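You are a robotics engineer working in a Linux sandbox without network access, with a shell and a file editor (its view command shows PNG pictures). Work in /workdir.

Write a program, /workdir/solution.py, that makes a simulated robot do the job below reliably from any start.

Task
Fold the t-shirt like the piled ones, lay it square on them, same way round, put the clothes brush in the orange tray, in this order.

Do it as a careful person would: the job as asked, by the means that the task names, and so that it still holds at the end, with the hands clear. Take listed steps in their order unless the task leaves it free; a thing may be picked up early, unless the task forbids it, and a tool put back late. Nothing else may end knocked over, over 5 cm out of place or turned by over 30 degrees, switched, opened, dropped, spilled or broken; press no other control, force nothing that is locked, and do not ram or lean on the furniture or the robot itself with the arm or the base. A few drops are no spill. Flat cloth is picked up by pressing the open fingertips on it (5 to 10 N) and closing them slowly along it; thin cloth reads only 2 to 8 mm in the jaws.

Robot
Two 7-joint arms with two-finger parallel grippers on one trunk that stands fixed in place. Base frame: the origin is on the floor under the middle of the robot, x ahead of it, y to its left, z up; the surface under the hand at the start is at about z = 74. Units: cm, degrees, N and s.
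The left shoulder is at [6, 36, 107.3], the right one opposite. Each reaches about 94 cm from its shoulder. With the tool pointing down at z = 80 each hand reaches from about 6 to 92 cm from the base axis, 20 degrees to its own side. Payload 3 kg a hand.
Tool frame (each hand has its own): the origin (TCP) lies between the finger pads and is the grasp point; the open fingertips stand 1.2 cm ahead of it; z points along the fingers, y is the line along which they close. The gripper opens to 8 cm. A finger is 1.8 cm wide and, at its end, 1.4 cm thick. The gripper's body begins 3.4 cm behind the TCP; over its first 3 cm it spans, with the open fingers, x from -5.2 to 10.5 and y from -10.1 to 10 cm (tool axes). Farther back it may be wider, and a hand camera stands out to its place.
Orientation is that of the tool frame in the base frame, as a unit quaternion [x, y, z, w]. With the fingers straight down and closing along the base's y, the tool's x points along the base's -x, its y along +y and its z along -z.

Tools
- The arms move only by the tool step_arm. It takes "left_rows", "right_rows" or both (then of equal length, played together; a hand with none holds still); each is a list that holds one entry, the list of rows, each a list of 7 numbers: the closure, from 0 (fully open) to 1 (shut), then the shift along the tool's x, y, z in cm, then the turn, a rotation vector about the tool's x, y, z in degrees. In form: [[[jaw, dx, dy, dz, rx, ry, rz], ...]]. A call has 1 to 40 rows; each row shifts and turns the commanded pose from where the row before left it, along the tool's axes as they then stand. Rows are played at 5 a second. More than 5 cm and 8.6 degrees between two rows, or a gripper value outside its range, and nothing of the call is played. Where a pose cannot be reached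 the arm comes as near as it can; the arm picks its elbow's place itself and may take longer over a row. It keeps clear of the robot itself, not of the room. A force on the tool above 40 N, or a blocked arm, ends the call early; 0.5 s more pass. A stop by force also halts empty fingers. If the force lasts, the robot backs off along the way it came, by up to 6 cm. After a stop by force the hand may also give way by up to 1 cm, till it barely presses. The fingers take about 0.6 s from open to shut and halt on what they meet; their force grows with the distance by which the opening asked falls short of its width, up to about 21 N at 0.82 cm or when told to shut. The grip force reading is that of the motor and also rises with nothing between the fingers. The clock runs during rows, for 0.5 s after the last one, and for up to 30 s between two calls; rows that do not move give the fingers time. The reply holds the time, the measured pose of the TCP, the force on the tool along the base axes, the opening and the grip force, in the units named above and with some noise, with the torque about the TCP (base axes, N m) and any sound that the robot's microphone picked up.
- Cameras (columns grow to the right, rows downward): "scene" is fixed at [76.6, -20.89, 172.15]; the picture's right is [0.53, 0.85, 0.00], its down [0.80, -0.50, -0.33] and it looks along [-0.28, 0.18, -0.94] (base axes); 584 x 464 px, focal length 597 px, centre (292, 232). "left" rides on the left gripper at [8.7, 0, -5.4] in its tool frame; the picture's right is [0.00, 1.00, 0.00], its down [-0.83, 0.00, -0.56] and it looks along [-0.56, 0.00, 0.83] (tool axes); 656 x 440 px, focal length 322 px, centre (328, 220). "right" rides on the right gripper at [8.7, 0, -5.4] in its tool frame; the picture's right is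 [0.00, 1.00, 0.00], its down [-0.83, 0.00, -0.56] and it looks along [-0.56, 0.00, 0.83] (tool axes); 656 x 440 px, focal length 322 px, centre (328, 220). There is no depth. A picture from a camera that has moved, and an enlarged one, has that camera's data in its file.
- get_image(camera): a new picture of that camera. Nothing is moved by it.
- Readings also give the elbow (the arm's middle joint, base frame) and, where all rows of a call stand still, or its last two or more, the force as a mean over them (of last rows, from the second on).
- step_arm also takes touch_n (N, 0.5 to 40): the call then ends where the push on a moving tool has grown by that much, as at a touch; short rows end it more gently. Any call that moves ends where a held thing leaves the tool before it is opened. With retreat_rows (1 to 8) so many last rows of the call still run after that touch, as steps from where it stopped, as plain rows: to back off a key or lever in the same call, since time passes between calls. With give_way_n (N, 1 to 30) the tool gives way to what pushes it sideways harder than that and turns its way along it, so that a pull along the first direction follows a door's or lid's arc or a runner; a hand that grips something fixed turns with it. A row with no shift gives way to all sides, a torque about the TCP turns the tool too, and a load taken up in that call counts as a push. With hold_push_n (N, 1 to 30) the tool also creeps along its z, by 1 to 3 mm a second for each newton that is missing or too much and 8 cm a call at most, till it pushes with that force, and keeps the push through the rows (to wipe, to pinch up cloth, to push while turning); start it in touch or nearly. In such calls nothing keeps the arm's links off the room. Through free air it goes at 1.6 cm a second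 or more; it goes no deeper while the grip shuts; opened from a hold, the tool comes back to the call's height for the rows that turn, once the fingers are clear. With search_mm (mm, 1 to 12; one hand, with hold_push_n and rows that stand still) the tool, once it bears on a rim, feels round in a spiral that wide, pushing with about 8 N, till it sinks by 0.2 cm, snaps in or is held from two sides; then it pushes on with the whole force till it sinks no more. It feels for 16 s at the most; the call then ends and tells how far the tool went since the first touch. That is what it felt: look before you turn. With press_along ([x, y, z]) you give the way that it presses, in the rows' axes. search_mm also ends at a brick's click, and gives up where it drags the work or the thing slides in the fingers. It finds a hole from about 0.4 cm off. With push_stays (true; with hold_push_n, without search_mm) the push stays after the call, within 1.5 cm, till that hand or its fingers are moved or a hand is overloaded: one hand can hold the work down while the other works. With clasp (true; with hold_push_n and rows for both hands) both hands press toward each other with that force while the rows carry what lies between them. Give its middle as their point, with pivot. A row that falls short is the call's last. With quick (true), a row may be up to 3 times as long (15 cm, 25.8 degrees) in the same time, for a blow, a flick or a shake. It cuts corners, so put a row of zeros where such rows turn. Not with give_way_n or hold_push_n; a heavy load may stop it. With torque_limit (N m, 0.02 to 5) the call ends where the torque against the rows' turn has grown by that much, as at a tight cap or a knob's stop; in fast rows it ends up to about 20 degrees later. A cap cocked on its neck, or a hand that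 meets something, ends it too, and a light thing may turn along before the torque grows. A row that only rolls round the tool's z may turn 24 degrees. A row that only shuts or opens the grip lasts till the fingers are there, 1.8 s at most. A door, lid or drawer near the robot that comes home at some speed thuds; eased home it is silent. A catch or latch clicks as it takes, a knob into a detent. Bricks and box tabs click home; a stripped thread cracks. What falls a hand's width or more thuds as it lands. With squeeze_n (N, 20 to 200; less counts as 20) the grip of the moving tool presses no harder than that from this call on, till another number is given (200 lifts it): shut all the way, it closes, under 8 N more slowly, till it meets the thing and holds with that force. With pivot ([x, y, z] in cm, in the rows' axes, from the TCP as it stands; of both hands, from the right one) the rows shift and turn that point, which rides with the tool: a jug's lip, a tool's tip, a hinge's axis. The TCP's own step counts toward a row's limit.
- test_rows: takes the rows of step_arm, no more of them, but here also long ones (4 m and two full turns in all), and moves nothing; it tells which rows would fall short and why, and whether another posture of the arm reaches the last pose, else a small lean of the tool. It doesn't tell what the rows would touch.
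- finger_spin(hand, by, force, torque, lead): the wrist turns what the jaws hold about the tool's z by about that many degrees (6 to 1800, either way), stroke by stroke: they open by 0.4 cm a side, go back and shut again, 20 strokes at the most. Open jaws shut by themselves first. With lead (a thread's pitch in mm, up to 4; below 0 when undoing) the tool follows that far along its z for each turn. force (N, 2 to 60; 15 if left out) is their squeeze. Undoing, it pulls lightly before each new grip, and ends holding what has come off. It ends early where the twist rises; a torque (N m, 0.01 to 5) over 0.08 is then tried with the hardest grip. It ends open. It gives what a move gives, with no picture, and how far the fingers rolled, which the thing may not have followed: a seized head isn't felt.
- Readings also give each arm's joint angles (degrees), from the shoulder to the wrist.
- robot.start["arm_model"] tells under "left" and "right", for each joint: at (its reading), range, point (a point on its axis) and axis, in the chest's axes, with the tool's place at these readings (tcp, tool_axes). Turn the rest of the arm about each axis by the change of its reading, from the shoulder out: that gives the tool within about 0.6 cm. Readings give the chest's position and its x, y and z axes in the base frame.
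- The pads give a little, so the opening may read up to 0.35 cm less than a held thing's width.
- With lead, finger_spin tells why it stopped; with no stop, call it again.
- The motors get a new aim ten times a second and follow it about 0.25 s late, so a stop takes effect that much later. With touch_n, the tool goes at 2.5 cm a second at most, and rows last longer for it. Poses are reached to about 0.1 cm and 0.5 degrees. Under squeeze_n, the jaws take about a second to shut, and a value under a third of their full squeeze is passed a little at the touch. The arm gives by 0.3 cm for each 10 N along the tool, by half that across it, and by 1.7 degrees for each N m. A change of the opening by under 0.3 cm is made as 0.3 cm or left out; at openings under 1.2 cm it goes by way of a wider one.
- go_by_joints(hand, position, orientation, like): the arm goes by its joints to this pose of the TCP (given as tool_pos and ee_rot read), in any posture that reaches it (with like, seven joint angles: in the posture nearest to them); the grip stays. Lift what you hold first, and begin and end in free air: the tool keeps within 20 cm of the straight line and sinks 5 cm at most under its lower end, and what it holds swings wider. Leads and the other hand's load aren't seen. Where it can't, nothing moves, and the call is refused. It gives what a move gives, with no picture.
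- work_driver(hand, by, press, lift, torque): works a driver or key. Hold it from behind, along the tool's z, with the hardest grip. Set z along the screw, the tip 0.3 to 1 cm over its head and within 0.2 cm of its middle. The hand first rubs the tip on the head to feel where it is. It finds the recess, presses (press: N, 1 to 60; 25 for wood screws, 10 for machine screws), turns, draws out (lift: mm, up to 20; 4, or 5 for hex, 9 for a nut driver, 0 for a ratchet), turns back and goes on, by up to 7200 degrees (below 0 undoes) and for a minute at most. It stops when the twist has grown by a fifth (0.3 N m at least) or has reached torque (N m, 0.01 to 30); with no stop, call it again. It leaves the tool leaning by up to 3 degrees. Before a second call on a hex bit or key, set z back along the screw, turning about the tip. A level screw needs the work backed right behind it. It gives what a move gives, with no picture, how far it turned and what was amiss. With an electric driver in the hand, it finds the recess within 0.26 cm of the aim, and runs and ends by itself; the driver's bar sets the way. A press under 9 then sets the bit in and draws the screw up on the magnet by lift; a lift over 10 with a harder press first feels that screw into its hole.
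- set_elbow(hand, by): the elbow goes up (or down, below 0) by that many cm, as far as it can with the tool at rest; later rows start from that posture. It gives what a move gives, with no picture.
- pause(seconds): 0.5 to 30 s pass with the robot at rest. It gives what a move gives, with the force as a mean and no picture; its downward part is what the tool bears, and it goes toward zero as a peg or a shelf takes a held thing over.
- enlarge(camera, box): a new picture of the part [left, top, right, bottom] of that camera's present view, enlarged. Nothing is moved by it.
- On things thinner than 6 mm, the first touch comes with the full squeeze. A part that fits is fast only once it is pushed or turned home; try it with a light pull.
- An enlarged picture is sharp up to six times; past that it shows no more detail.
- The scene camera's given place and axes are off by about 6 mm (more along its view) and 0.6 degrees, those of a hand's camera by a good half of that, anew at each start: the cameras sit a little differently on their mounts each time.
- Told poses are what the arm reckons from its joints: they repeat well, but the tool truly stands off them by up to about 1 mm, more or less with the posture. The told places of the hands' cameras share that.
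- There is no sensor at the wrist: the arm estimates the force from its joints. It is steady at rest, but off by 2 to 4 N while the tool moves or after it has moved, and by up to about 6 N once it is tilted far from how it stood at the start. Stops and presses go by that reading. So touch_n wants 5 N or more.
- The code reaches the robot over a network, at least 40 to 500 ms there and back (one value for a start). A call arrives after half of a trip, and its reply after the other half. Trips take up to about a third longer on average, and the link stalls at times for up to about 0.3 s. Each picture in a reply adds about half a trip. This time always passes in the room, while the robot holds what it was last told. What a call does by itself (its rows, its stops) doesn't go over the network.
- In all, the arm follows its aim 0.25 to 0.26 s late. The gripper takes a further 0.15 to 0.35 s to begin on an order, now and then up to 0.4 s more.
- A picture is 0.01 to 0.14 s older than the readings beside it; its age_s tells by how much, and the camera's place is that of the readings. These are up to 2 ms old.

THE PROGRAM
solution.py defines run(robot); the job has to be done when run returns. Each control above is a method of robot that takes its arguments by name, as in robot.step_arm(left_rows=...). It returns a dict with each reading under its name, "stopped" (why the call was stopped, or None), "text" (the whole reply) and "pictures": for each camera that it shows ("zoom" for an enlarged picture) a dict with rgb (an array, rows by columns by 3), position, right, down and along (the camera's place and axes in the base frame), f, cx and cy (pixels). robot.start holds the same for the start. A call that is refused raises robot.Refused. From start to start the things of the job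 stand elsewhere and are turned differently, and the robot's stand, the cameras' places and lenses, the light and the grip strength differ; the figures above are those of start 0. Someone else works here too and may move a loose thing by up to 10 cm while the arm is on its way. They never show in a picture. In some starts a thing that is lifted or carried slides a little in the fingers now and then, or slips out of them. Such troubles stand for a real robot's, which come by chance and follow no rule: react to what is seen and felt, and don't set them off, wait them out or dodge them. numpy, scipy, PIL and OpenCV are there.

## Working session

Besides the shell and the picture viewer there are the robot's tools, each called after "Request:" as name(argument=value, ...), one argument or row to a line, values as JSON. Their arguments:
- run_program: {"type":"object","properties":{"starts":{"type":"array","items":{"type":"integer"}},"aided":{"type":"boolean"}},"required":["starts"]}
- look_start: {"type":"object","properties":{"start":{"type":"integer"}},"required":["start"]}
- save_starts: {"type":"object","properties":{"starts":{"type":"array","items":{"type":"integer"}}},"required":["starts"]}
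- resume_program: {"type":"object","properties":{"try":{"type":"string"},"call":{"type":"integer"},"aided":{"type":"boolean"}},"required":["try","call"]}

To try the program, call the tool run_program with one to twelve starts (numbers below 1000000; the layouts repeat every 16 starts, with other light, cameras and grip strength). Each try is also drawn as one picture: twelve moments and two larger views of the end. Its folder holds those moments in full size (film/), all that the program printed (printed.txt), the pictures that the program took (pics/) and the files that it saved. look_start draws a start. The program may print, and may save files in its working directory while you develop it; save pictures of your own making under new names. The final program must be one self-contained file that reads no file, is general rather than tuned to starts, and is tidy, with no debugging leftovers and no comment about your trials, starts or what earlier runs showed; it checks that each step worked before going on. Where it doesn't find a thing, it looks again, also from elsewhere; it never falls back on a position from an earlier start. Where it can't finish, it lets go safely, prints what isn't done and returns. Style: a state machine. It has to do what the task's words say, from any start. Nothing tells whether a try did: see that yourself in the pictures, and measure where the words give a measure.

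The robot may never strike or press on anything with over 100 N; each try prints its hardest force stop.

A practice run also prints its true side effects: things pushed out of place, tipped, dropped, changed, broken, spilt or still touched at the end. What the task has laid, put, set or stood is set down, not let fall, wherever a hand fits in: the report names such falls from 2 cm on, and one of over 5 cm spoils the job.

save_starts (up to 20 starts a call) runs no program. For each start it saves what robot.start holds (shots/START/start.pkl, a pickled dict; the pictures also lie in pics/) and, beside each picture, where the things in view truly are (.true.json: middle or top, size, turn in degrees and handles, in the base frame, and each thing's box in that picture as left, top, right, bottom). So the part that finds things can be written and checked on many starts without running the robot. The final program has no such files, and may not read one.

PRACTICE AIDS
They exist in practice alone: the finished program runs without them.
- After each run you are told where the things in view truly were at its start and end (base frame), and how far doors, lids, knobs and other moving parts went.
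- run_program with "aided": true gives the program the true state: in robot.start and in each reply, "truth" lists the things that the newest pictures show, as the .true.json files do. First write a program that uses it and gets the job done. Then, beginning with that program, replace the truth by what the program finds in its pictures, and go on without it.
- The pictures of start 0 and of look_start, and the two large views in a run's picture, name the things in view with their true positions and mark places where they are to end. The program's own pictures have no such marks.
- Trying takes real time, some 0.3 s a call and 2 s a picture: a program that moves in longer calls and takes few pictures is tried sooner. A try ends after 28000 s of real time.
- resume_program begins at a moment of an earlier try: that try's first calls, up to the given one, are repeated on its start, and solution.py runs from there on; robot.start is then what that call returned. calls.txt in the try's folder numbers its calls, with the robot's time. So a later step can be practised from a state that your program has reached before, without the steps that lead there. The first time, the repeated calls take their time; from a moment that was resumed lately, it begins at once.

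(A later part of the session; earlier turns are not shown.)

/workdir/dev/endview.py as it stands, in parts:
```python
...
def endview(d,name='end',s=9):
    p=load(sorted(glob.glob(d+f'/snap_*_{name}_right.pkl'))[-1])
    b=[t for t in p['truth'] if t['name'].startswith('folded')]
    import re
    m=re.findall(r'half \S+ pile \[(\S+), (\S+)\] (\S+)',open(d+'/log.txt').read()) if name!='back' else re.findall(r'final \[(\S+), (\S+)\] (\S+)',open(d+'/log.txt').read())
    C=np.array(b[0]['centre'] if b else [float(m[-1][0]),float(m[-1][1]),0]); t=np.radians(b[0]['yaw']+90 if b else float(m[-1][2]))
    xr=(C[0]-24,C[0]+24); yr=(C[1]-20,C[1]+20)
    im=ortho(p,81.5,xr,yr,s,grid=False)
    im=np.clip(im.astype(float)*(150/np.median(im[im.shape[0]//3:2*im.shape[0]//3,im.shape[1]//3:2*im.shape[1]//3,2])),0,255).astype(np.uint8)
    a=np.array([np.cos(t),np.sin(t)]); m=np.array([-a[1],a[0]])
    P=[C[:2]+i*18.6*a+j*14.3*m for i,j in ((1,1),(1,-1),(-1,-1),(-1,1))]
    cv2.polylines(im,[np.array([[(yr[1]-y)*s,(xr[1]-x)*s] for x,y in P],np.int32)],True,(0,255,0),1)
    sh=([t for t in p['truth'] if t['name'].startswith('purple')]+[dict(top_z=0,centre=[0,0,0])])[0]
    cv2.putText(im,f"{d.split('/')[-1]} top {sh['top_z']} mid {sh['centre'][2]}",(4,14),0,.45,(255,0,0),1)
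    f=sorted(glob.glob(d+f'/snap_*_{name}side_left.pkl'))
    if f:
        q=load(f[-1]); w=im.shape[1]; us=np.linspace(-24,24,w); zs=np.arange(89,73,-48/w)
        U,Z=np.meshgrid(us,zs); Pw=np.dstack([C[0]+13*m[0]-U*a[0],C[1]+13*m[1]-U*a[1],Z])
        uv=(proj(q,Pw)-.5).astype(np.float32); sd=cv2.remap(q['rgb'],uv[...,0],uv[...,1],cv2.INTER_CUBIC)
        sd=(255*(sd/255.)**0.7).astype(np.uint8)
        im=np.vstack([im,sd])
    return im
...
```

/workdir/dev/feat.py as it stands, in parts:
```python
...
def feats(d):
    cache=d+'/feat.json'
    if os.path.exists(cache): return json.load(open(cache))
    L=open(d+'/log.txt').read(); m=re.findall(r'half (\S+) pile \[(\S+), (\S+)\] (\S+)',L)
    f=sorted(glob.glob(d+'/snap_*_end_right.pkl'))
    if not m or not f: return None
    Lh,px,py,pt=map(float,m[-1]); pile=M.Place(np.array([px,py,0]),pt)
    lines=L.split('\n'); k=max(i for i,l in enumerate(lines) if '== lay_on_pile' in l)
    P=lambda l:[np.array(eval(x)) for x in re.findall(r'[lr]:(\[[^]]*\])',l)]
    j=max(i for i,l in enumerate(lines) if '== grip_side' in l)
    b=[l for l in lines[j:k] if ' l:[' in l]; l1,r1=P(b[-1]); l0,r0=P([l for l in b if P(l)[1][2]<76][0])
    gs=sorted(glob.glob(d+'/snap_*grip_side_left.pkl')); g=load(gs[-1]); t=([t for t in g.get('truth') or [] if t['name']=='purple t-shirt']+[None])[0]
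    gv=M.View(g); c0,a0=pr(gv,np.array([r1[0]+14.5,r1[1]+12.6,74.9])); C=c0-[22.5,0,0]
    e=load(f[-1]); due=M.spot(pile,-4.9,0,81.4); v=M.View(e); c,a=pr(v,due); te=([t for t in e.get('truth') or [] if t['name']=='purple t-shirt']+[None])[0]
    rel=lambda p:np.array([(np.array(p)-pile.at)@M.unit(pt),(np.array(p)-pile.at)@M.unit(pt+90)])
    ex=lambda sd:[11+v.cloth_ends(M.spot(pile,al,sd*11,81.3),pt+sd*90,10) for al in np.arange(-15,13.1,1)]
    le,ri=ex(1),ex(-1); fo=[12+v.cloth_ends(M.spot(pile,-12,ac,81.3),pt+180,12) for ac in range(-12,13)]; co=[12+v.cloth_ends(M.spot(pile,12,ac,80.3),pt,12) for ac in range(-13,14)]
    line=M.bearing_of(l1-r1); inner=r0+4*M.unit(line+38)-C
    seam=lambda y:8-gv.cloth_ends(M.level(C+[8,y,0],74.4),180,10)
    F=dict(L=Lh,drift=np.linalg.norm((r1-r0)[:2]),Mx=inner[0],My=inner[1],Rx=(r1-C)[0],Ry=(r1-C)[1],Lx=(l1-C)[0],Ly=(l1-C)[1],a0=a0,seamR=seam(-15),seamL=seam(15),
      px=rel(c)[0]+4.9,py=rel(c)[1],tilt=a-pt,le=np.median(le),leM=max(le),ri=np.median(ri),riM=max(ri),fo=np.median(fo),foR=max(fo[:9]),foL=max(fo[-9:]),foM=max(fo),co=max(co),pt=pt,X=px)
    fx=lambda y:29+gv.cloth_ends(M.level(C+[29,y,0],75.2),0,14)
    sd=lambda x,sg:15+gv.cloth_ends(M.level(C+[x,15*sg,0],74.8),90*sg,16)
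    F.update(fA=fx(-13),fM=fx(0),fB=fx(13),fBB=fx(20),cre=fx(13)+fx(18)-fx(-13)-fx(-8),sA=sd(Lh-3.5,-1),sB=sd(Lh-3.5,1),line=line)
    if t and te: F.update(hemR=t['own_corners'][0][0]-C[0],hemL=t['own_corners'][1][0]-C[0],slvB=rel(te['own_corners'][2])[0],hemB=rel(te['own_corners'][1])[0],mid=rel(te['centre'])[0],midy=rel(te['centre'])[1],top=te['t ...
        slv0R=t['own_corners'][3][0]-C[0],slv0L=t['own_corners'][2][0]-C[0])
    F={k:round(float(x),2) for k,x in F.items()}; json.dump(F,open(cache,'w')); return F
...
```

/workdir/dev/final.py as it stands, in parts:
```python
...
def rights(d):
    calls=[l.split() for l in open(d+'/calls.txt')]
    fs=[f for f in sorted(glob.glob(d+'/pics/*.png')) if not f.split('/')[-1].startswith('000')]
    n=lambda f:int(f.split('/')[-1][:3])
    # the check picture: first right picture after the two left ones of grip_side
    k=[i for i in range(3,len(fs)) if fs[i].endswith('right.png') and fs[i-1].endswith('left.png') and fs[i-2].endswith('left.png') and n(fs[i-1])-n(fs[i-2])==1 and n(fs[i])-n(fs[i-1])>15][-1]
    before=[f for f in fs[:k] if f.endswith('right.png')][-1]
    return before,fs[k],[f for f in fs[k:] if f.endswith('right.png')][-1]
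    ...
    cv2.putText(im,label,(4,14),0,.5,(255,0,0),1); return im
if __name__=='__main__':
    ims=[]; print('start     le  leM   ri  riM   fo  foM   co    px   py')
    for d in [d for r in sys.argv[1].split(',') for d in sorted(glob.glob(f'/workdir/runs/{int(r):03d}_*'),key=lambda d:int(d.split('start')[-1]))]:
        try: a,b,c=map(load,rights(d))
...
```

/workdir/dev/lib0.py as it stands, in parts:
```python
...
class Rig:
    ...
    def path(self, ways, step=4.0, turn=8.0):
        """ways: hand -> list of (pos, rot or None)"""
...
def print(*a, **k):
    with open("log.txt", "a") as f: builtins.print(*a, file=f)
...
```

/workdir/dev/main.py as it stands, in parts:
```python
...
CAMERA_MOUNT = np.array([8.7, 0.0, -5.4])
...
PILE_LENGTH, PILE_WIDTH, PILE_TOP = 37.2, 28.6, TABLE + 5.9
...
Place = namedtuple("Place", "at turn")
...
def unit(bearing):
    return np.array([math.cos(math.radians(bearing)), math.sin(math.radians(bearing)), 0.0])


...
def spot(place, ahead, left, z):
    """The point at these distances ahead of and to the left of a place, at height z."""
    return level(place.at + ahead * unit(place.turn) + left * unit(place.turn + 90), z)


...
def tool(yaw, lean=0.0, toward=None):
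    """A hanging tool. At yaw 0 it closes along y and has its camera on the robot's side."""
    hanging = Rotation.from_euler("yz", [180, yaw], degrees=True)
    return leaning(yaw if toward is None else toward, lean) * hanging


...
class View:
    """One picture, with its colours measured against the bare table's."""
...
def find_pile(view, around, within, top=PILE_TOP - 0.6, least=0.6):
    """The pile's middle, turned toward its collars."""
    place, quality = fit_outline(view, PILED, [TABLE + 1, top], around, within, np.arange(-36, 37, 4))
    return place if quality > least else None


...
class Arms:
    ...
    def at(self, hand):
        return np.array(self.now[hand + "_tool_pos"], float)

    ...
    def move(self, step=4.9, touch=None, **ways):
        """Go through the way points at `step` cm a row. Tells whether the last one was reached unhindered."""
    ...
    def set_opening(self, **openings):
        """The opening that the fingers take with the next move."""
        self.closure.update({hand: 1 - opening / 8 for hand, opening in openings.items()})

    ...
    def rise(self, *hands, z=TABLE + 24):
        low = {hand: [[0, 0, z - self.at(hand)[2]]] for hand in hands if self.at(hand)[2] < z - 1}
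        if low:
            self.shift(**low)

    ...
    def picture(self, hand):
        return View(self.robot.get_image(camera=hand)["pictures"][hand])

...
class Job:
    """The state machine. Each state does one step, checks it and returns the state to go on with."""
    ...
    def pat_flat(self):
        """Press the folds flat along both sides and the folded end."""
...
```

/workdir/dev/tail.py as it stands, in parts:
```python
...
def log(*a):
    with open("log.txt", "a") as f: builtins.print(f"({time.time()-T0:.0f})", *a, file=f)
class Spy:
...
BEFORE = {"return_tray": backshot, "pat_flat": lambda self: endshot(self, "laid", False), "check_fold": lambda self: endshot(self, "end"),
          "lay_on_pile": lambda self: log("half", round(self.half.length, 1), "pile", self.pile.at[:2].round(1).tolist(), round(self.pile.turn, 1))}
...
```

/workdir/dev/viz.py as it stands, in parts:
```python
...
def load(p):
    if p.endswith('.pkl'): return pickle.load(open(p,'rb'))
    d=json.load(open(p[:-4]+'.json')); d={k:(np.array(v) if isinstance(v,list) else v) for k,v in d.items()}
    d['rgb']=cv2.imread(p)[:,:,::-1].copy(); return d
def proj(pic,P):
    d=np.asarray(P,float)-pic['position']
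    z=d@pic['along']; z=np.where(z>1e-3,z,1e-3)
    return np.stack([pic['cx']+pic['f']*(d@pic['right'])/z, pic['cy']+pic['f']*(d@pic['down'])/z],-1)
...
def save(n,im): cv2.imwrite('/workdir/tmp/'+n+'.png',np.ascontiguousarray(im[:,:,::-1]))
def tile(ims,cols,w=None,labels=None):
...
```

View /workdir/tmp/a79.png

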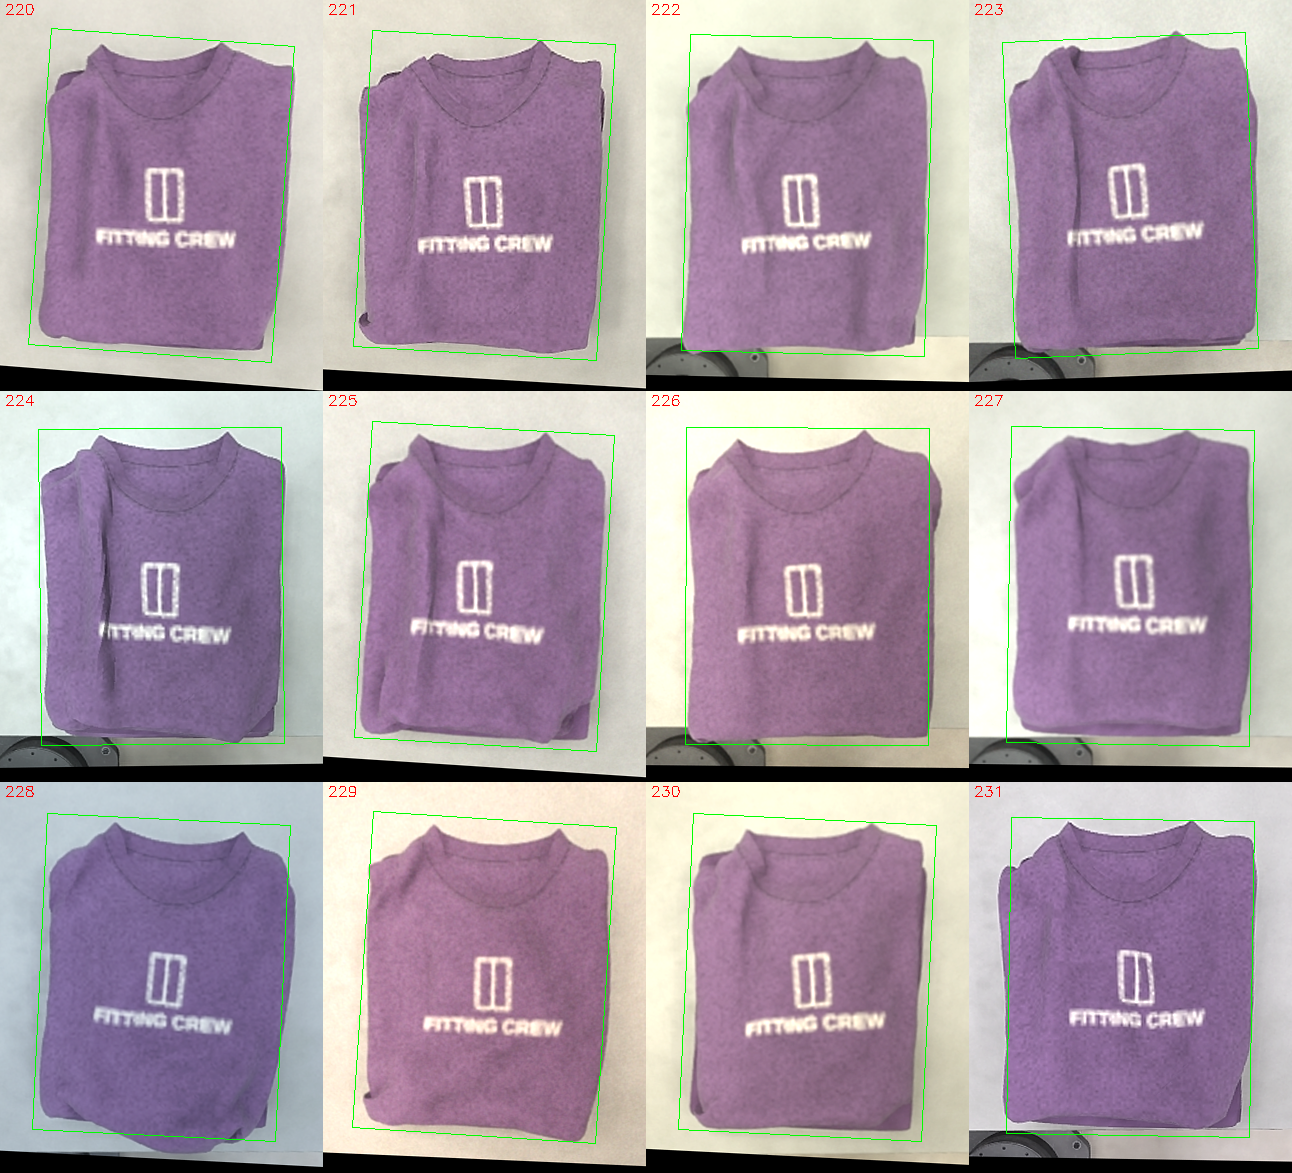

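View /workdir/tmp/a73.png

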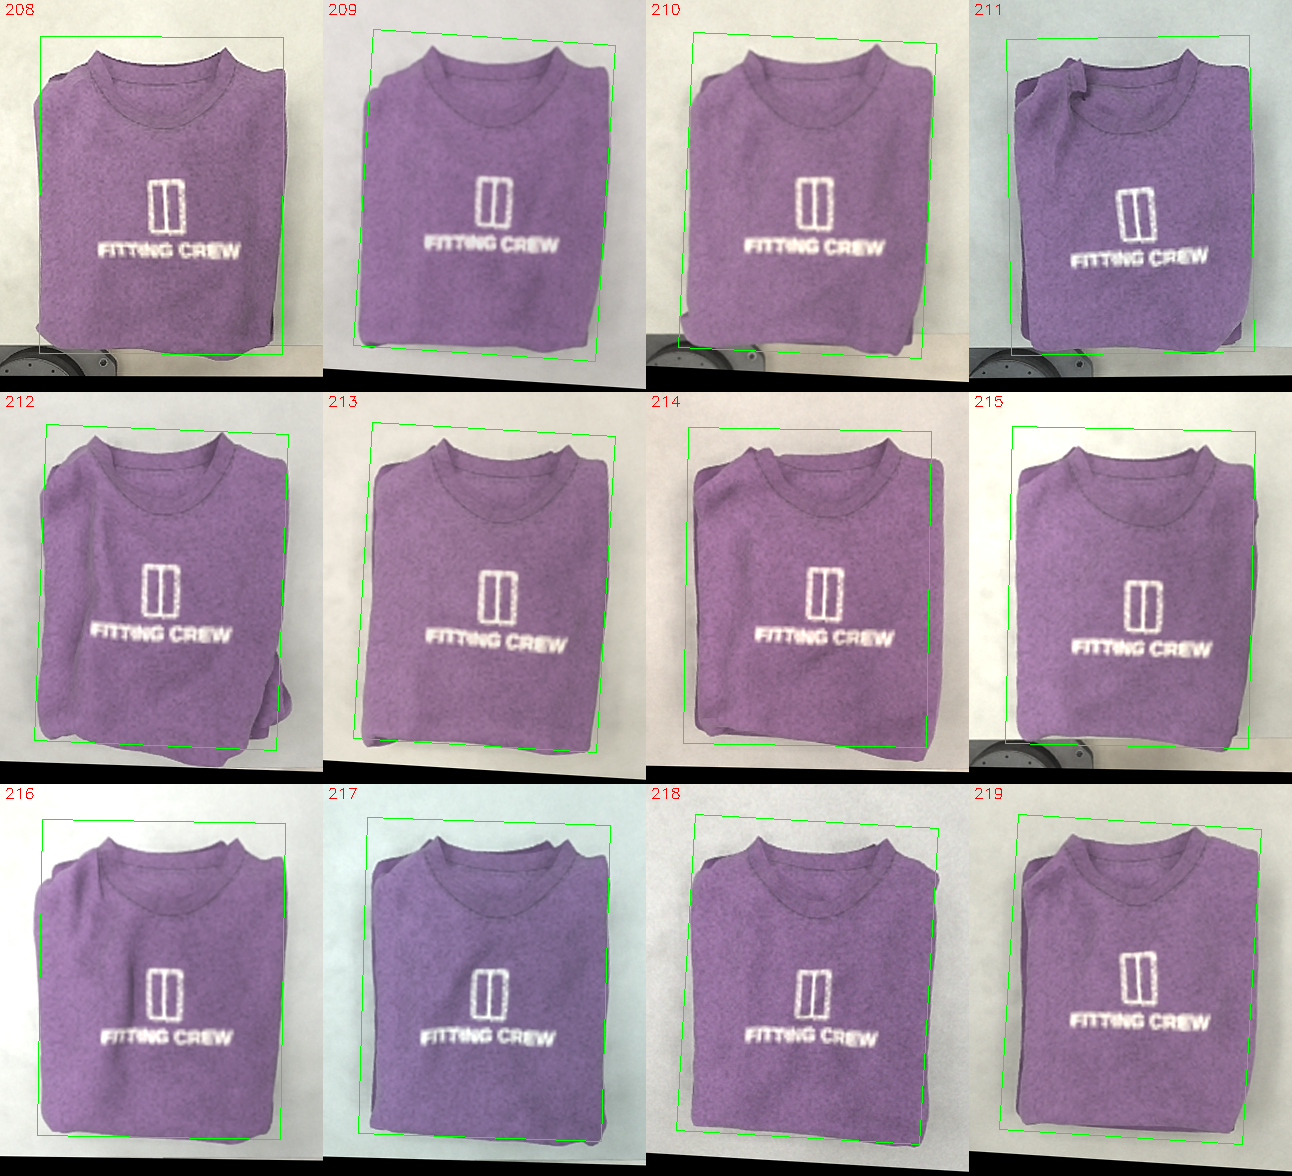

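```bash
cd /workdir/dev; ls -la main_v1*.py; diff main_v11.py main_v13.py; ls ../runs/073_start208 ../runs/079_start224
```

```text
-rw-r--r-- 1 agent agent 36930 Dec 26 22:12 main_v1.py
-rw-r--r-- 1 agent agent 45485 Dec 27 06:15 main_v10.py
-rw-r--r-- 1 agent agent 47373 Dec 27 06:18 main_v11.py
-rw-r--r-- 1 agent agent 48160 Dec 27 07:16 main_v12.py
-rw-r--r-- 1 agent agent 49425 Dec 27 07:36 main_v13.py
96a97,106
> def matches(place, other, distance, angle):
>     """Whether two places of an oblong thing differ by less than this distance and angle."""
>     return apart(place.at, other.at) < distance and abs(wrap(place.turn - other.turn, 180)) < angle
> 
> 
> def covers(place, size, point, margin=0.0):
>     """Whether an oblong of this length and width, with a margin round it, covers the point."""
>     return all(abs((point - place.at) @ unit(place.turn + 90 * k)) < size[k] / 2 + margin for k in (0, 1))
> 
> 
166c176
<             red, blue = red - np.median(red[plain]), blue - np.median(blue[plain])
---
>             red, green, blue = (channel - np.median(channel[plain]) for channel in (red, green, blue))
172,173c182,184
<         self.orange = solid(orange)
<         self.wood = solid((red > 0.02) & (blue < -0.14) & (red + blue < 0) & ~fringe)
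---
>         wood = (red > 0.02) & (blue < -0.14) & (red + blue < 0) & ~fringe
>         bristles = (green < -0.65) & (red < 0.3) & (blue < 0.05) & ~fringe
>         self.orange, self.wood, self.upturned = solid(orange), solid(wood), solid(wood | bristles)
286c297,300
<     return find_box(view, view.wood, [foot + 2.2, foot + BRUSH_SIZE[2] - 0.2], BRUSH_SIZE, 2.6)
---
>     """The brush with its wooden back up, or else rolled over."""
>     top = foot + BRUSH_SIZE[2] - 0.2
>     return (find_box(view, view.wood, [foot + 2.2, top], BRUSH_SIZE, 2.6)
>             or find_box(view, view.upturned, [foot + 0.3, top], BRUSH_SIZE, 1.6))
292a307,313
> def centred(view, grasp, heading):
>     """Whether half of the gripped brush juts out from the grasp point in this direction."""
>     steps = np.arange(0, 9, 0.1)
>     wood = view.sample(view.wood, grasp + steps[:, None] * unit(heading)) > 0.5
>     return abs(steps[wood].max(initial=0) - BRUSH_SIZE[0] / 2) < 1.8
> 
> 
482a504
>         self.arms.rest(*HANDS)
553,554c575,577
<         lacking = self.landing.at[0] + 45 - self.tray.at[0]
<         if lacking < 1:
---
>         home = self.tray_home
>         aside = Place(level([max(home.at[0], self.landing.at[0] + 45), home.at[1]], 0), home.turn)
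>         if matches(self.tray, aside, 1.5, 8):
558c581
<         self.slide_tray(lacking * unit(0))
---
>         self.slide_tray(aside)
563c586
<         if apart(self.tray.at, self.tray_home.at) < 2:
---
>         if matches(self.tray, self.tray_home, 1.5, 8):
565,569c588
<         self.locate_brush()
<         if self.over_tray(self.brush.at):
<             self.carry_brush(self.parking)
<         else:
<             self.slide_tray(self.tray_home.at - self.tray.at)
---
>         self.slide_tray(self.tray_home)
572,575c591,593
<     def over_tray(self, point, margin=2.5):
<         """Whether a brush at this point, lying along the tray, comes within the margin of it or over it."""
<         reach = (np.array(TRAY_SIZE) + BRUSH_SIZE)[:2] / 2 + margin
<         return all(abs((point - self.tray.at) @ unit(self.tray.turn + 90 * k)) < reach[k] for k in (0, 1))
---
>     def slide_tray(self, goal):
>         """Take the tray by its near wall, or by an end if the brush is in the way, and slide it to the goal."""
>         arms = self.arms
577,589c595,610
<     def slide_tray(self, vector):
<         """Slide the tray by the larger part of a vector, across or along itself, with the fingertips inside it."""
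<         arms, yaw = self.arms, wrap(self.tray.turn + 90, 180)
<         heading = yaw + 90 * round((bearing_of(vector) - yaw) / 90)
<         stroke = vector @ unit(heading) + (3.2 if round(heading - yaw) % 180 else 4.2)
< 
<         def pose(gone, height):
<             return within_reach("left", level(self.tray.at + gone * unit(heading), TABLE + height), tool(yaw))
< 
<         arms.set_opening(left=8)
<         arms.must_move(left=[pose(0, 20), pose(0, 6)])
<         if arms.move(2, touch=9, left=[pose(0, 3.1)]):
<             arms.move(1.2, left=[pose(stroke, 3.1), pose(stroke - 2, 3.3)])
---
>         def at_wall(place, side, height):
>             across = wrap(place.turn + 90, 180)
>             wall = place.at - (TRAY_SIZE[0 if side else 1] / 2 - 0.2) * unit(across + side)
>             return within_reach("left", level(wall, TABLE + height), tool(across if side else across - 90))
> 
>         def room(side):
>             wall, _ = at_wall(self.tray, side, 0)
>             return min(5, *(apart(wall, spot(self.brush, along, 0, 0)) for along in (-3.6, 0, 3.6)))
> 
>         side = max((0, -90, 90), key=room)
>         arms.set_opening(left=2.6)
>         arms.must_move(left=[at_wall(self.tray, side, 20), at_wall(self.tray, side, 6)])
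>         if arms.move(2, touch=9, left=[at_wall(self.tray, side, 2.8)]):
>             arms.grip(left=0)
>             arms.move(1.5, left=[at_wall(goal, side, 2.9)])
>             arms.grip(left=2.6)
591a613,616
>     def over_tray(self, point, margin):
>         """Whether a brush at this point, lying along the tray, comes within the margin of it or over it."""
>         return covers(self.tray, np.add(TRAY_SIZE, BRUSH_SIZE), point, margin)
> 
613a639,651
>     def brush_ends(self):
>         return [spot(self.brush, end * BRUSH_SIZE[0] / 2, 0, 0) for end in (1, -1)]
> 
>     def brush_on_tray(self):
>         """Whether the brush is in the tray or on its rim, where it may be lying aslant."""
>         return any(covers(self.tray, TRAY_SIZE, point, 0.8) for point in (self.brush.at, *self.brush_ends()))
> 
>     def brush_beside_tray(self):
>         """Whether the brush lies outside the tray, too close to it for a finger to go between."""
>         fingers = [spot(self.brush, 0, across, 0) for across in (-4.1, 4.1)]
>         return (not covers(self.tray, TRAY_SIZE, self.brush.at)
>                 and any(covers(self.tray, TRAY_SIZE, finger, 1.1) for finger in fingers))
> 
623c661
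<             if seen is None and self.over_tray(self.brush.at, 0):
---
>             if seen is None and self.brush_on_tray():
627c665
<             still = apart(seen.at, self.brush.at) < 1.5 and abs(wrap(seen.turn - self.brush.turn, 180)) < 6
---
>             still = matches(seen, self.brush, 1.5, 6)
632a671,676
>         if self.brush_beside_tray():
>             across = unit(self.tray.turn + 90)
>             away = math.copysign(7.5, (self.tray.at - self.brush.at) @ across) * across
>             self.slide_tray(Place(self.tray.at + away, self.tray.turn))
>             self.locate_tray()
>             return False
635c679
<         if down or self.over_tray(self.brush.at, 0):
---
>         if down or self.brush_on_tray():
641c685
<         return -1.0 < self.arms.width(hand) - BRUSH_SIZE[1] < 0.6
---
>         return -1.0 < self.arms.width(hand) - BRUSH_SIZE[1] < 0.25
644c688
<         """Lift the brush and carry it low to above the goal. Tells whether it stayed as it was gripped."""
---
>         """Carry the brush low to above the goal. Tells whether it sat in the middle of the jaws all the way."""
646a691,693
>         gripped = arms.picture(hand)
>         if not centred(gripped, start, yaw + 180) and not self.brush_on_tray():
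>             return False
656d702
<         gripped = arms.picture(hand)
676,681c722,723
<         if apart(tray.at, self.tray_home.at) > 4 and self.visits["return_tray"] < 6:
<             self.owe(STOW, self.stow_brush)
<             self.owe(RETURN_TRAY, self.return_tray)
<             return self.wind_up()
<         ends = [spot(brush, end * BRUSH_SIZE[0] / 2, 0, 0) - tray.at for end in (1, -1)]
<         if any(abs(end @ unit(tray.turn + 90 * k)) > TRAY_SIZE[k] / 2 for end in ends for k in (0, 1)):
---
>         self.brush = brush
>         if not all(covers(tray, TRAY_SIZE, end) for end in self.brush_ends()):
683c725,726
<         self.arms.rest("left")
---
>         if not matches(tray, self.tray_home, 3.5, 20):
>             self.owe(RETURN_TRAY, self.return_tray)
../runs/073_start208:
calls.txt
film
film.png
pics
printed.txt
solution.py

../runs/079_start224:
calls.txt
film
film.png
pics
printed.txt
solution.py
```

```bash
cd /workdir/dev; cmp ../runs/073_start208/solution.py main_v11.py; cmp ../runs/079_start224/solution.py main_v13.py; ls ../runs | sed 's/_start.*//' | uniq -c | tail -16 | tr '\n' ' '; echo; python3 feat.py 72 L,drift,Mx,My,Rx,Ry,Lx,Ly,px,py,tilt,le,leM,ri,riM,fo,foM,co,top; for r in 066 067 068 069 070 071 072; do d=$(ls -d ../runs/${r}_* | head -1); echo == $r; sed -n '/^CAMS/,$p' $d/solution.py | tail -n +2 | cut -c1-220 | head -14; done
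```

```text
      1 064       1 065      12 066       1 067      12 068      12 069      12 070      12 071      12 072      12 073       6 074       1 075      12 076       8 077       8 078      12 079 
              L drift    Mx    My    Rx    Ry    Lx    Ly    px    py  tilt    le   leM    ri   riM    fo   foM    co   top
072_0      35.5   2.2   9.3 -11.2   7.9 -12.2  33.0 -12.8   1.6  -0.3   2.1  13.9  15.5  14.0  14.8  17.8  18.0  18.8  84.8
072_1      36.6   1.2  10.0 -10.4   7.9 -12.1  34.0 -12.2  -0.1   1.2   2.6  13.5  14.0  15.7  16.9  19.4  20.2  17.2  84.0
072_2      36.1   1.4   9.7 -10.6   7.7 -12.2  33.6 -12.5   1.3   0.9   3.7  13.4  14.1  14.5  14.9  17.4  17.8  18.2  84.1
072_3      36.6   2.1   9.1 -11.1   7.6 -12.3  34.2 -12.3   0.9  -0.4  -3.1  13.3  13.8  14.0  15.1  18.3  19.0  17.1  84.5
072_4      36.0   2.7   8.9 -11.5   7.9 -12.3  33.5 -13.1   0.8  -0.6  -0.9  14.8  15.7  15.1  15.7  17.6  17.6  18.1  84.6
072_6      36.3   2.0   9.4 -10.9   7.8 -12.1  33.7 -12.5   1.4  -1.2   1.5  12.9  13.6  14.3  14.4  17.5  18.4  18.4  84.8
072_7      36.0   1.7   9.6 -10.7   7.8 -12.1  33.5 -12.3   0.8   0.5   0.3  13.6  14.2  13.8  14.9  17.9  18.5  17.4  83.9
072_8      36.7   1.5   9.9 -10.4   8.0 -12.1  34.1 -12.3   1.2  -0.6   1.4  13.5  14.2  14.2  14.6  18.2  18.7  18.2  84.5
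072_9      35.6   2.1   9.4 -10.9   7.8 -12.1  33.1 -12.4   1.5  -0.6   0.5  13.6  14.3  13.5  13.8  17.7  18.4  18.8  84.0
072_11     36.2   2.2   9.1 -11.2   7.6 -12.3  33.8 -12.9   0.8  -0.1   3.9  13.4  13.7  13.3  13.7  17.7  18.3  18.5  84.6
072_14     36.4   2.2   9.2 -11.1   7.8 -12.2  33.9 -12.4  -0.3  -0.4  -0.8  13.5  14.4  13.5  13.6  19.0  19.9  16.8  84.2
072_15     36.5   2.4   9.1 -11.2   7.8 -12.2  34.0 -12.5   1.6   0.8  -0.6  14.0  15.0  12.9  13.4  17.8  19.4  18.2  84.6
mean       36.2   2.0   9.4 -10.9   7.8 -12.2  33.7 -12.5   1.0  -0.1   0.9  13.6  14.4  14.1  14.7  18.0  18.7  18.0  84.4
sd          0.4   0.4   0.3   0.3   0.1   0.1   0.4   0.3   0.6   0.7   2.0   0.4   0.7   0.7   1.0   0.6   0.8   0.6   0.3
== 066
STOP_AT = None
== 067
def run(robot):
    arms = Arms(Spy(robot)); half = 14.0
    def poses(point, heading, *leans):
        return {hand: within_reach(hand, np.asarray(point, float) + half * unit(end), leaning(end + 180, SPREAD) * tool(heading + yaw, lean, heading - 90))
                for hand, end, yaw, lean in zip(HANDS, (heading + 180, heading), (-65, 122), leans)}
    P = poses((57, 3, 133), 270, 0, 0)
    for like in ([42, 6, -18, 74, 6, 99, -8], [64, 8, -43, 74, 10, 100, -10]):
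        arms.now = robot.go_by_joints(hand="left", position=P["left"][0].tolist(), orientation=P["left"][1].as_quat().tolist(), like=[-5, 0, 23, 82, 4, 97, -136])
        arms.now = robot.go_by_joints(hand="right", position=P["right"][0].tolist(), orientation=P["right"][1].as_quat().tolist(), like=like)
        print(arms.now["left_joint angles"], arms.now["right_joint angles"])
        for st in CAND:
            out = []
            for px, py, pt in ((50.5, -35, -6), (50.5, -37, 3), (56.5, -35, -6), (56.5, -35, 4), (53, -37, -2)):
                pile = Place(np.array([px, py, 0]), pt)
== 068
STOP_AT = None
== 069
STOP_AT = None
== 070
STOP_AT = "return_pile"
def variant(k):
    global SKEW
    SKEW = [0, 1, 2][k % 3]
    log("skew", SKEW)
_order = Arms.order
def order(self, control, **kw):
    r = _order(self, control, **kw)
    if control == "pause" and kw["seconds"] == 1.5:
        self.robot.state = "hang"
        for c in ("scene", "left", "right"): self.robot.get_image(camera=c)
    return r
Arms.order = order
== 071
STOP_AT = None
== 072
STOP_AT = "return_pile"
SIDE_FOLD, SKEW, SEAM_GRIP = 12.2, 1.5, (4.4, 8.0)
SWEEP = [(2.6, 23, 48.2, -30, 35, 0), (2.6, 15, 42.2, -1, 57, -8), (2.6, 12, 36.2, 0, 52, -4), (2.6, 2.1, 25.7, 0, 50, 10),
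         (2.1, 8.8, 20.6, 0, 45, 20), (1.2, 16.5, 12.5, -1, 40, 30), (0.4, 23.1, 6, -2.5, 40, 40), (0.1, 25.2, 3.5, -2.5, 40, 40)]
```

```bash
cd /workdir/runs; paste <(grep -n "" 073_start208/calls.txt | sed -n 60,112p | cut -c1-70) <(grep -n "" 079_start224/calls.txt | sed -n 60,112p | cut -c1-70) | column -t -s$'\t' | head -60
```

```text
bash: column: command not found
```

```bash
cd /workdir/dev; python3 - <<'E'
from endview import *
ds=[f'/workdir/runs/072_start{k}' for k in (0,1,2,7,11,15)]
save('a',tile([endview(d,n,7.5) for d in ds for n in ('laid','end')],4))
E
cat ../runs/079_start224/calls.txt | sed -n 60,125p | cut -c1-60 | paste - - - 
```

```text
60 113.0 s step_arm	61 114.3 s step_arm	62 115.8 s step_arm
63 117.0 s step_arm	64 121.1 s go_by_joints	65 123.3 s step_arm
66 123.5 s get_image	67 128.7 s step_arm	68 132.1 s step_arm
69 136.5 s step_arm	70 137.8 s step_arm	71 139.1 s step_arm
72 140.3 s step_arm	73 144.0 s go_by_joints	74 146.5 s step_arm
75 146.7 s get_image	76 150.8 s go_by_joints	77 152.5 s step_arm
78 152.8 s get_image	79 153.1 s get_image	80 161.1 s step_arm
81 162.6 s step_arm	82 164.3 s step_arm	83 167.6 s step_arm
84 172.8 s step_arm	85 177.6 s step_arm	86 179.8 s pause
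87 182.8 s step_arm	88 186.5 s step_arm	89 193.6 s step_arm
90 196.1 s step_arm	91 197.0 s step_arm	92 199.5 s go_by_joints
93 202.5 s go_by_joints	94 206.4 s step_arm	95 208.8 s step_arm
96 211.1 s step_arm	97 213.2 s step_arm	98 215.5 s step_arm
99 217.7 s step_arm	100 220.0 s step_arm	101 222.3 s step_arm
102 223.7 s step_arm	103 226.6 s step_arm	104 226.8 s get_image
105 227.9 s step_arm	106 228.1 s get_image	107 232.8 s step_arm
108 236.3 s step_arm	109 240.8 s step_arm	110 242.1 s step_arm
111 243.5 s step_arm	112 244.8 s step_arm	113 247.1 s go_by_joints
114 249.8 s step_arm	115 250.0 s get_image	116 255.7 s step_arm
117 259.2 s step_arm	118 266.1 s step_arm	119 267.4 s step_arm
120 268.7 s step_arm	121 270.6 s step_arm	122 273.9 s go_by_joints
123 277.2 s step_arm	124 277.5 s get_image	125 281.8 s go_by_joints
```

View /workdir/tmp/a.png

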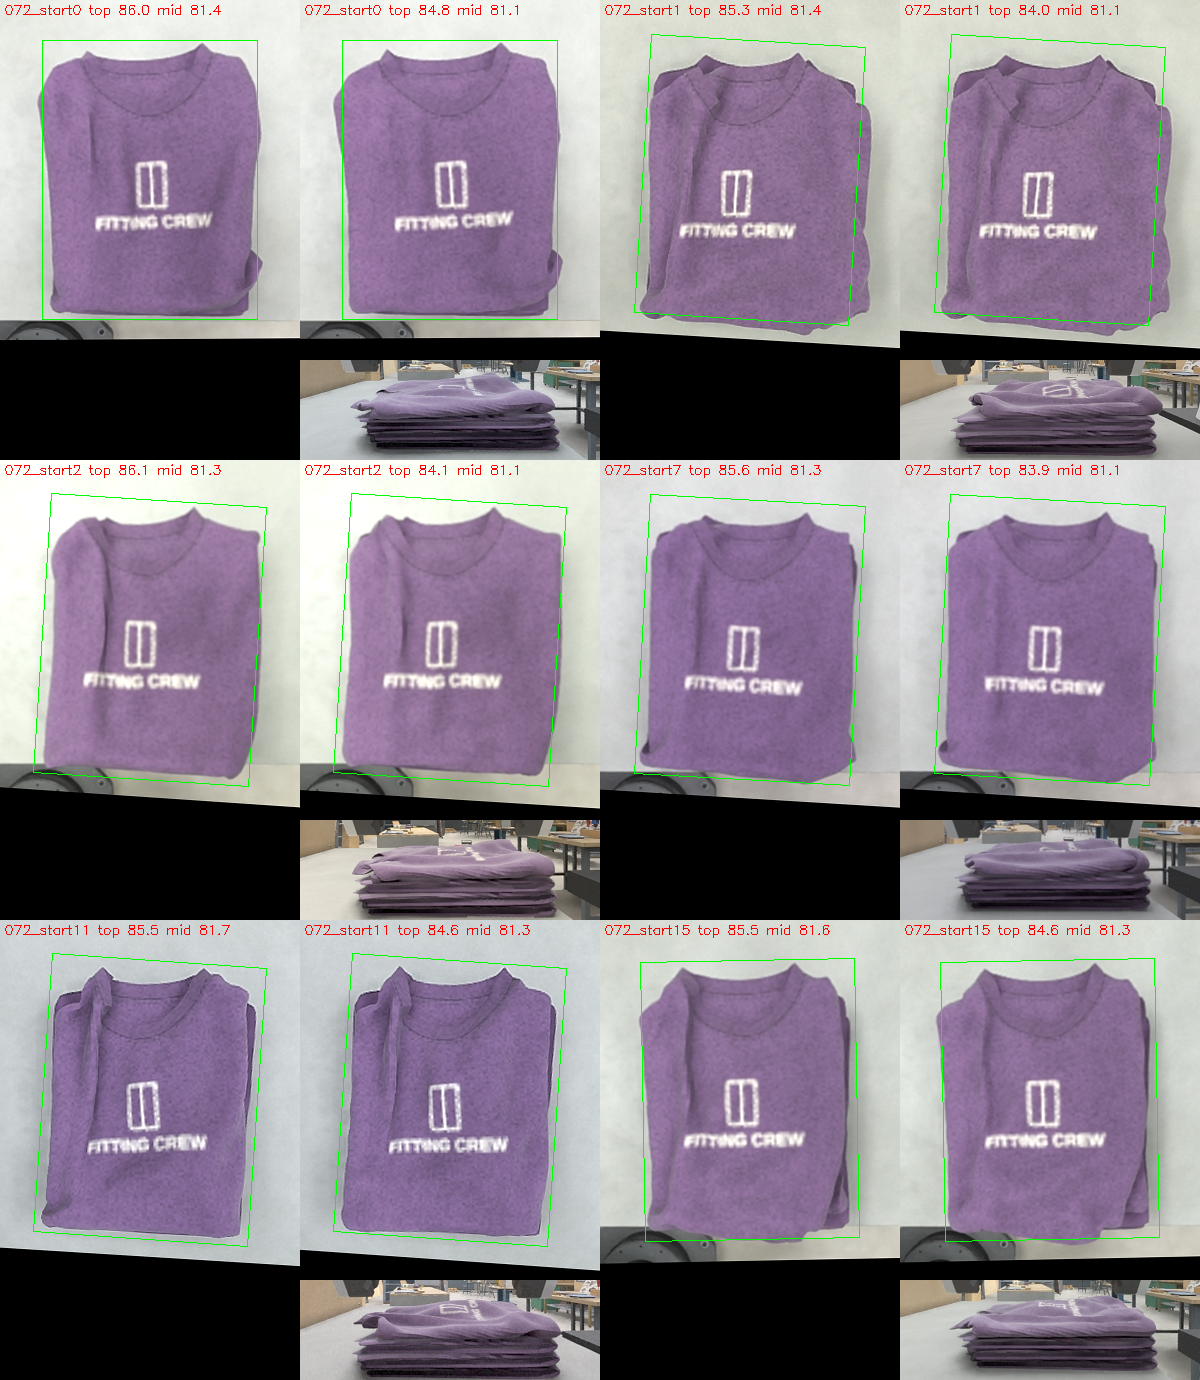

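```bash
cd /workdir/dev; cat > mkres.py <<'E'
# table of resume moments: python3 mkres.py RUN  -> res_RUN.json
import sys,re,json,glob
from final import *
out={}
for d in sorted(glob.glob(f'/workdir/runs/{int(sys.argv[1]):03d}_*')):
    calls=[l.split() for l in open(d+'/calls.txt') if l[0].isdigit()]
    k=[i for i,c in enumerate(calls) if c[3]=='pause' and i>50][-1]
    a,b,c=map(load,rights(d)); pile=M.find_pile(M.View(a),np.array([53,-37,0]),14)
    j=[i for i in range(k,len(calls)) if calls[i][3]=='go_by_joints'][1]
    g=[i for i in range(k) if calls[i][3]=='get_image'][-2]
    out[d.split('/')[-1]]=dict(laid=(int(calls[j][0]),float(calls[j][1])),hang=(int(calls[k][0]),float(calls[k][1])),before=(int(calls[g-2][0]),float(calls[g-2][1])),pile=[*pile.at[:2].round(2),round(pile.turn,2)])
    print(d.split('/')[-1],out[d.split('/')[-1]])
json.dump(out,open(f'res_{int(sys.argv[1])}.json','w'))
E
python3 mkres.py 79 | sed 's/np.float64//g'
cat > rbuild.py <<'E'
import sys,json,glob
R={}
for f in glob.glob('/workdir/dev/res_*.json'): R.update(json.load(open(f)))
src=open('/workdir/dev/main.py').read()+open('/workdir/dev/tail.py').read()+f'RES = {R}\n'+'''
def stereo(self, name):
    arms = self.arms; arms.robot.state = name; turn = tool(self.pile.turn + 90, -34)
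    arms.rise("right"); arms.set_opening(right=8)
    turn = tool(self.pile.turn, -20)
    for a, b in ((-10, 0), (-10, -9), (-3, 0), (-10, 9)):
        arms.move(right=[(spot(self.pile, a, b, PILE_TOP + 37) - turn.apply(CAMERA_MOUNT), turn)]); arms.picture("right")
def resumed(robot, moment):
    name = min(RES, key=lambda k: abs(RES[k][moment][1] - robot.start["time_s"]))
    job = Job(Spy(robot)); x, y, t = RES[name]["pile"]; job.pile = Place(np.array([x, y, 0]), t)
    log("resumed", name, robot.start["time_s"], RES[name]); log("half 36 pile", [x, y], t)
    BEFORE.clear()
    return job
'''+''.join(open(f).read() for f in sys.argv[1:])
open('/workdir/solution.py','w').write(src); compile(src,'s','exec'); print('built')
E
cat > r1.py <<'E'
def run(robot):
    job = resumed(robot, "laid")
    stereo(job, "s0")
    job.pat_flat()
    stereo(job, "s1")
E
python3 rbuild.py r1.py
```

```text
079_start220 {'laid': (93, 202.9), 'hang': (86, 183.6), 'before': (76, 155.6), 'pile': [(51.86), (-36.65), (-4.21)]}
079_start221 {'laid': (114, 257.3), 'hang': (107, 237.5), 'before': (97, 207.3), 'pile': [(52.0), (-34.85), (-3.43)]}
079_start222 {'laid': (93, 180.9), 'hang': (86, 163.5), 'before': (76, 136.4), 'pile': [(53.8), (-35.2), (-1.59)]}
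079_start223 {'laid': (93, 189.0), 'hang': (86, 171.3), 'before': (76, 144.9), 'pile': [(54.68), (-33.89), (2.33)]}
079_start224 {'laid': (93, 202.5), 'hang': (86, 179.8), 'before': (76, 150.8), 'pile': [(55.04), (-35.67), (0.64)]}
079_start225 {'laid': (93, 187.8), 'hang': (86, 170.1), 'before': (76, 143.5), 'pile': [(50.97), (-35.13), (-3.22)]}
079_start226 {'laid': (93, 198.1), 'hang': (86, 179.1), 'before': (76, 150.9), 'pile': [(53.43), (-34.97), (-0.19)]}
079_start227 {'laid': (93, 210.0), 'hang': (86, 191.1), 'before': (76, 162.3), 'pile': [(55.21), (-34.12), (-0.8)]}
079_start228 {'laid': (93, 184.9), 'hang': (86, 167.2), 'before': (76, 139.2), 'pile': [(53.76), (-34.63), (-2.86)]}
079_start229 {'laid': (93, 188.2), 'hang': (86, 169.8), 'before': (76, 141.9), 'pile': [(51.59), (-34.49), (-3.72)]}
079_start230 {'laid': (93, 184.5), 'hang': (86, 167.4), 'before': (76, 140.2), 'pile': [(53.29), (-35.09), (-2.84)]}
079_start231 {'laid': (102, 229.3), 'hang': (95, 209.6), 'before': (85, 180.5), 'pile': [(55.15), (-34.28), (-1.08)]}
built
```

```bash
cd /workdir/dev; sed -i 's/turn = tool(self.pile.turn, -20)/turn = tool(self.pile.turn, -6)/; s/; turn = tool(self.pile.turn + 90, -34)//; s/((-10, 0), (-10, -9), (-3, 0), (-10, 9))/((-8, 0), (-8, -10), (-17, 0), (-8, 10))/' rbuild.py; python3 rbuild.py r1.py
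```

```text
built
```

Request:
resume_program(
  try="079_start224",
  call=93,
  aided=true,
)

```text
start 224: the program ran to its end; ended at 242 s after 25 calls; force stops 0; side effects: crew pile was pushed out of place; picture: runs/080_start224/film.png
truly, at the start (base frame, cm): purple t-shirt middle [63.6, -33.6, 75.1], its own corners (two of the hem, then the upper outer ends) [[61.9, -19.8, 77.4], [93.6, -29.3, 74.2], [54.4, -3.1, 74.1], [64.2, -67.0, 74.1]], the middle of its top edge [42.0, -39.3, 74.2], 53% lying open; clothes brush middle [58.6, 3.2, 75.8], turned 172.0 degrees; crew tray top [77.0, 10.0, 74.4], turned -90.0 degrees; orange tray middle [77.0, 10.0, 75.7], turned -90.0 degrees
truly, at the end (base frame, cm): purple t-shirt middle [52.9, -36.4, 81.3], its own corners (two of the hem, then the upper outer ends) [[63.6, -33.1, 80.3], [63.3, -37.2, 80.0], [57.0, -35.8, 80.0], [61.2, -38.8, 80.8]], the middle of its top edge [71.4, -35.7, 80.0], 27% lying open; clothes brush middle [80.6, 28.4, 75.8], turned 91.0 degrees; crew tray top [80.1, 10.0, 74.4], turned -90.0 degrees; folded purple t-shirt middle [54.8, -35.2, 78.9], turned -90.0 degrees
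```

```bash
ls /workdir/runs | tail -2; ls /workdir/runs/080*
```

```text
079_start231
080_start224
calls.txt
film
film.png
log.txt
pics
printed.txt
snap_01_s0_right.pkl
snap_02_s0_right.pkl
snap_03_s0_right.pkl
snap_04_s0_right.pkl
snap_05_s1_right.pkl
snap_06_s1_right.pkl
snap_07_s1_right.pkl
snap_08_s1_right.pkl
solution.py
```

```bash
cd /workdir/dev; cat > hmap.py <<'E'
from viz import *
import main as M, re, os
from scipy.ndimage import gaussian_filter, median_filter
from scipy.optimize import minimize
S=6
def grid(pile,z):
    a,b=np.meshgrid(np.arange(22,-22,-1/S),np.arange(19,-19,-1/S),indexing='ij')
    P=pile.at+a[...,None]*M.unit(pile.turn)+b[...,None]*M.unit(pile.turn+90); P[...,2]=z; return P
def warp(p,im,P):
    uv=(proj(p,P)-.5).astype(np.float32); return cv2.remap(im,uv[...,0],uv[...,1],cv2.INTER_LINEAR)
def hmap(d,name):
    cache=f'{d}/h_{name}.npy'
    m=re.findall(r'half \S+ pile \[(\S+), (\S+)\] (\S+)',open(d+'/log.txt').read())[-1]; pile=M.Place(np.array([float(m[0]),float(m[1]),0]),float(m[2]))
    ps=[load(f) for f in sorted(glob.glob(f'{d}/snap_*_{name}_right.pkl'))][-4:]
    if os.path.exists(cache): return pile,ps,np.load(cache)
    G=[]
    for p in ps:
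        g=np.log(p['rgb'].astype(np.float32).mean(2)+8); g=cv2.GaussianBlur(g,(0,0),.7)-cv2.GaussianBlur(g,(0,0),4)
        G.append(g/np.sqrt(cv2.GaussianBlur(g*g,(0,0),4)+1e-5))
    zs=np.arange(78.5,87,.15); C=[]
    for z in zs:
        P=grid(pile,z); W=[warp(p,g,P) for p,g in zip(ps,G)]
        C.append(cv2.GaussianBlur(np.var(W,0)/(np.mean(np.square(W),0)+.15),(0,0),.7*S))
    C=np.array(C); H=median_filter(zs[C.argmin(0)],7)
    cl=M.View(ps[0]).cloth; mask=np.min([warp(p,M.View(p).cloth,grid(pile,81.)) for p in ps[:1]],0)>.5
    mask=cv2.morphologyEx(mask.astype(np.uint8),cv2.MORPH_CLOSE,np.ones((21,21)))>0
    H[~mask]=np.nan; np.save(cache,H); return pile,ps,H
def show(d,name,k=1.25):
    pile,ps,H=hmap(d,name); im=warp(ps[0],ps[0]['rgb'],grid(pile,81.5))
    im=np.clip(im.astype(float)*(150/np.median(im[90:170,80:150,2])),0,255).astype(np.uint8)
    h=cv2.applyColorMap(np.clip((np.nan_to_num(H,nan=80)-80)/5*255,0,255).astype(np.uint8),cv2.COLORMAP_TURBO)[:,:,::-1].copy()
    for i in (im,h): cv2.rectangle(i,(round(4.7*S),round(3.4*S)),(round(33.3*S),round(40.6*S)),(0,255,0),1)
    t=([t for t in ps[0].get('truth') or [] if t['name'].startswith('purple')]+[dict(top_z=0)])[0]
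    out=cv2.resize(np.hstack([im,h]),None,fx=k,fy=k)
    cv2.putText(out,f"{d.split('/')[-1].replace('start','')} {name} top {t['top_z']}",(4,12),0,.45,(255,0,0),1); return out
if __name__=='__main__':
    ds=[d for r in sys.argv[1].split(',') for d in sorted(glob.glob(f'/workdir/runs/{int(r):03d}_*'),key=lambda d:int(d.split('start')[-1]))]
    cols=int(sys.argv[3]); save('a',tile([show(d,n,1300/cols/456) for d in ds for n in sys.argv[2].split(',') if glob.glob(f'{d}/snap_*_{n}_right.pkl')],cols))
E
python3 hmap.py 80 s0,s1 2; tail -3 ../runs/080_start224/log.txt | cut -c1-100; head -3 ../runs/080_start224/log.txt | cut -c1-150
```

```text
(771) 20 step 237.0 l:[46.0,36.0,106.0] F=-1.0 w=7.03 j=[0,-25,0,146,0,59,0] r:[55.3,-45.7,110.6] F=
(774) 22 step 238.8 l:[46.0,36.0,106.0] F=-1.0 w=7.03 j=[0,-25,0,146,0,59,0] r:[46.0,-35.8,110.6] F=
(777) 24 step 241.3 l:[46.0,36.0,106.0] F=0.0 w=7.03 j=[0,-25,0,146,0,59,0] r:[55.0,-25.7,110.6] F=0
(641) resumed 079_start224 202.5 {'laid': [93, 202.5], 'hang': [86, 179.8], 'before': [76, 150.8], 'pile': [55.04, -35.67, 0.64]}
(641) half 36 pile [55.04, -35.67] 0.64
(642) 1 step 203.8 l:[46.0,36.0,106.0] F=-1.5 w=7.03 j=[0,-25,0,146,0,59,0] r:[55.2,-35.5,110.6] F=0.6 w=8.0 j=[-3,-7,4,120,0,73,0]
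```

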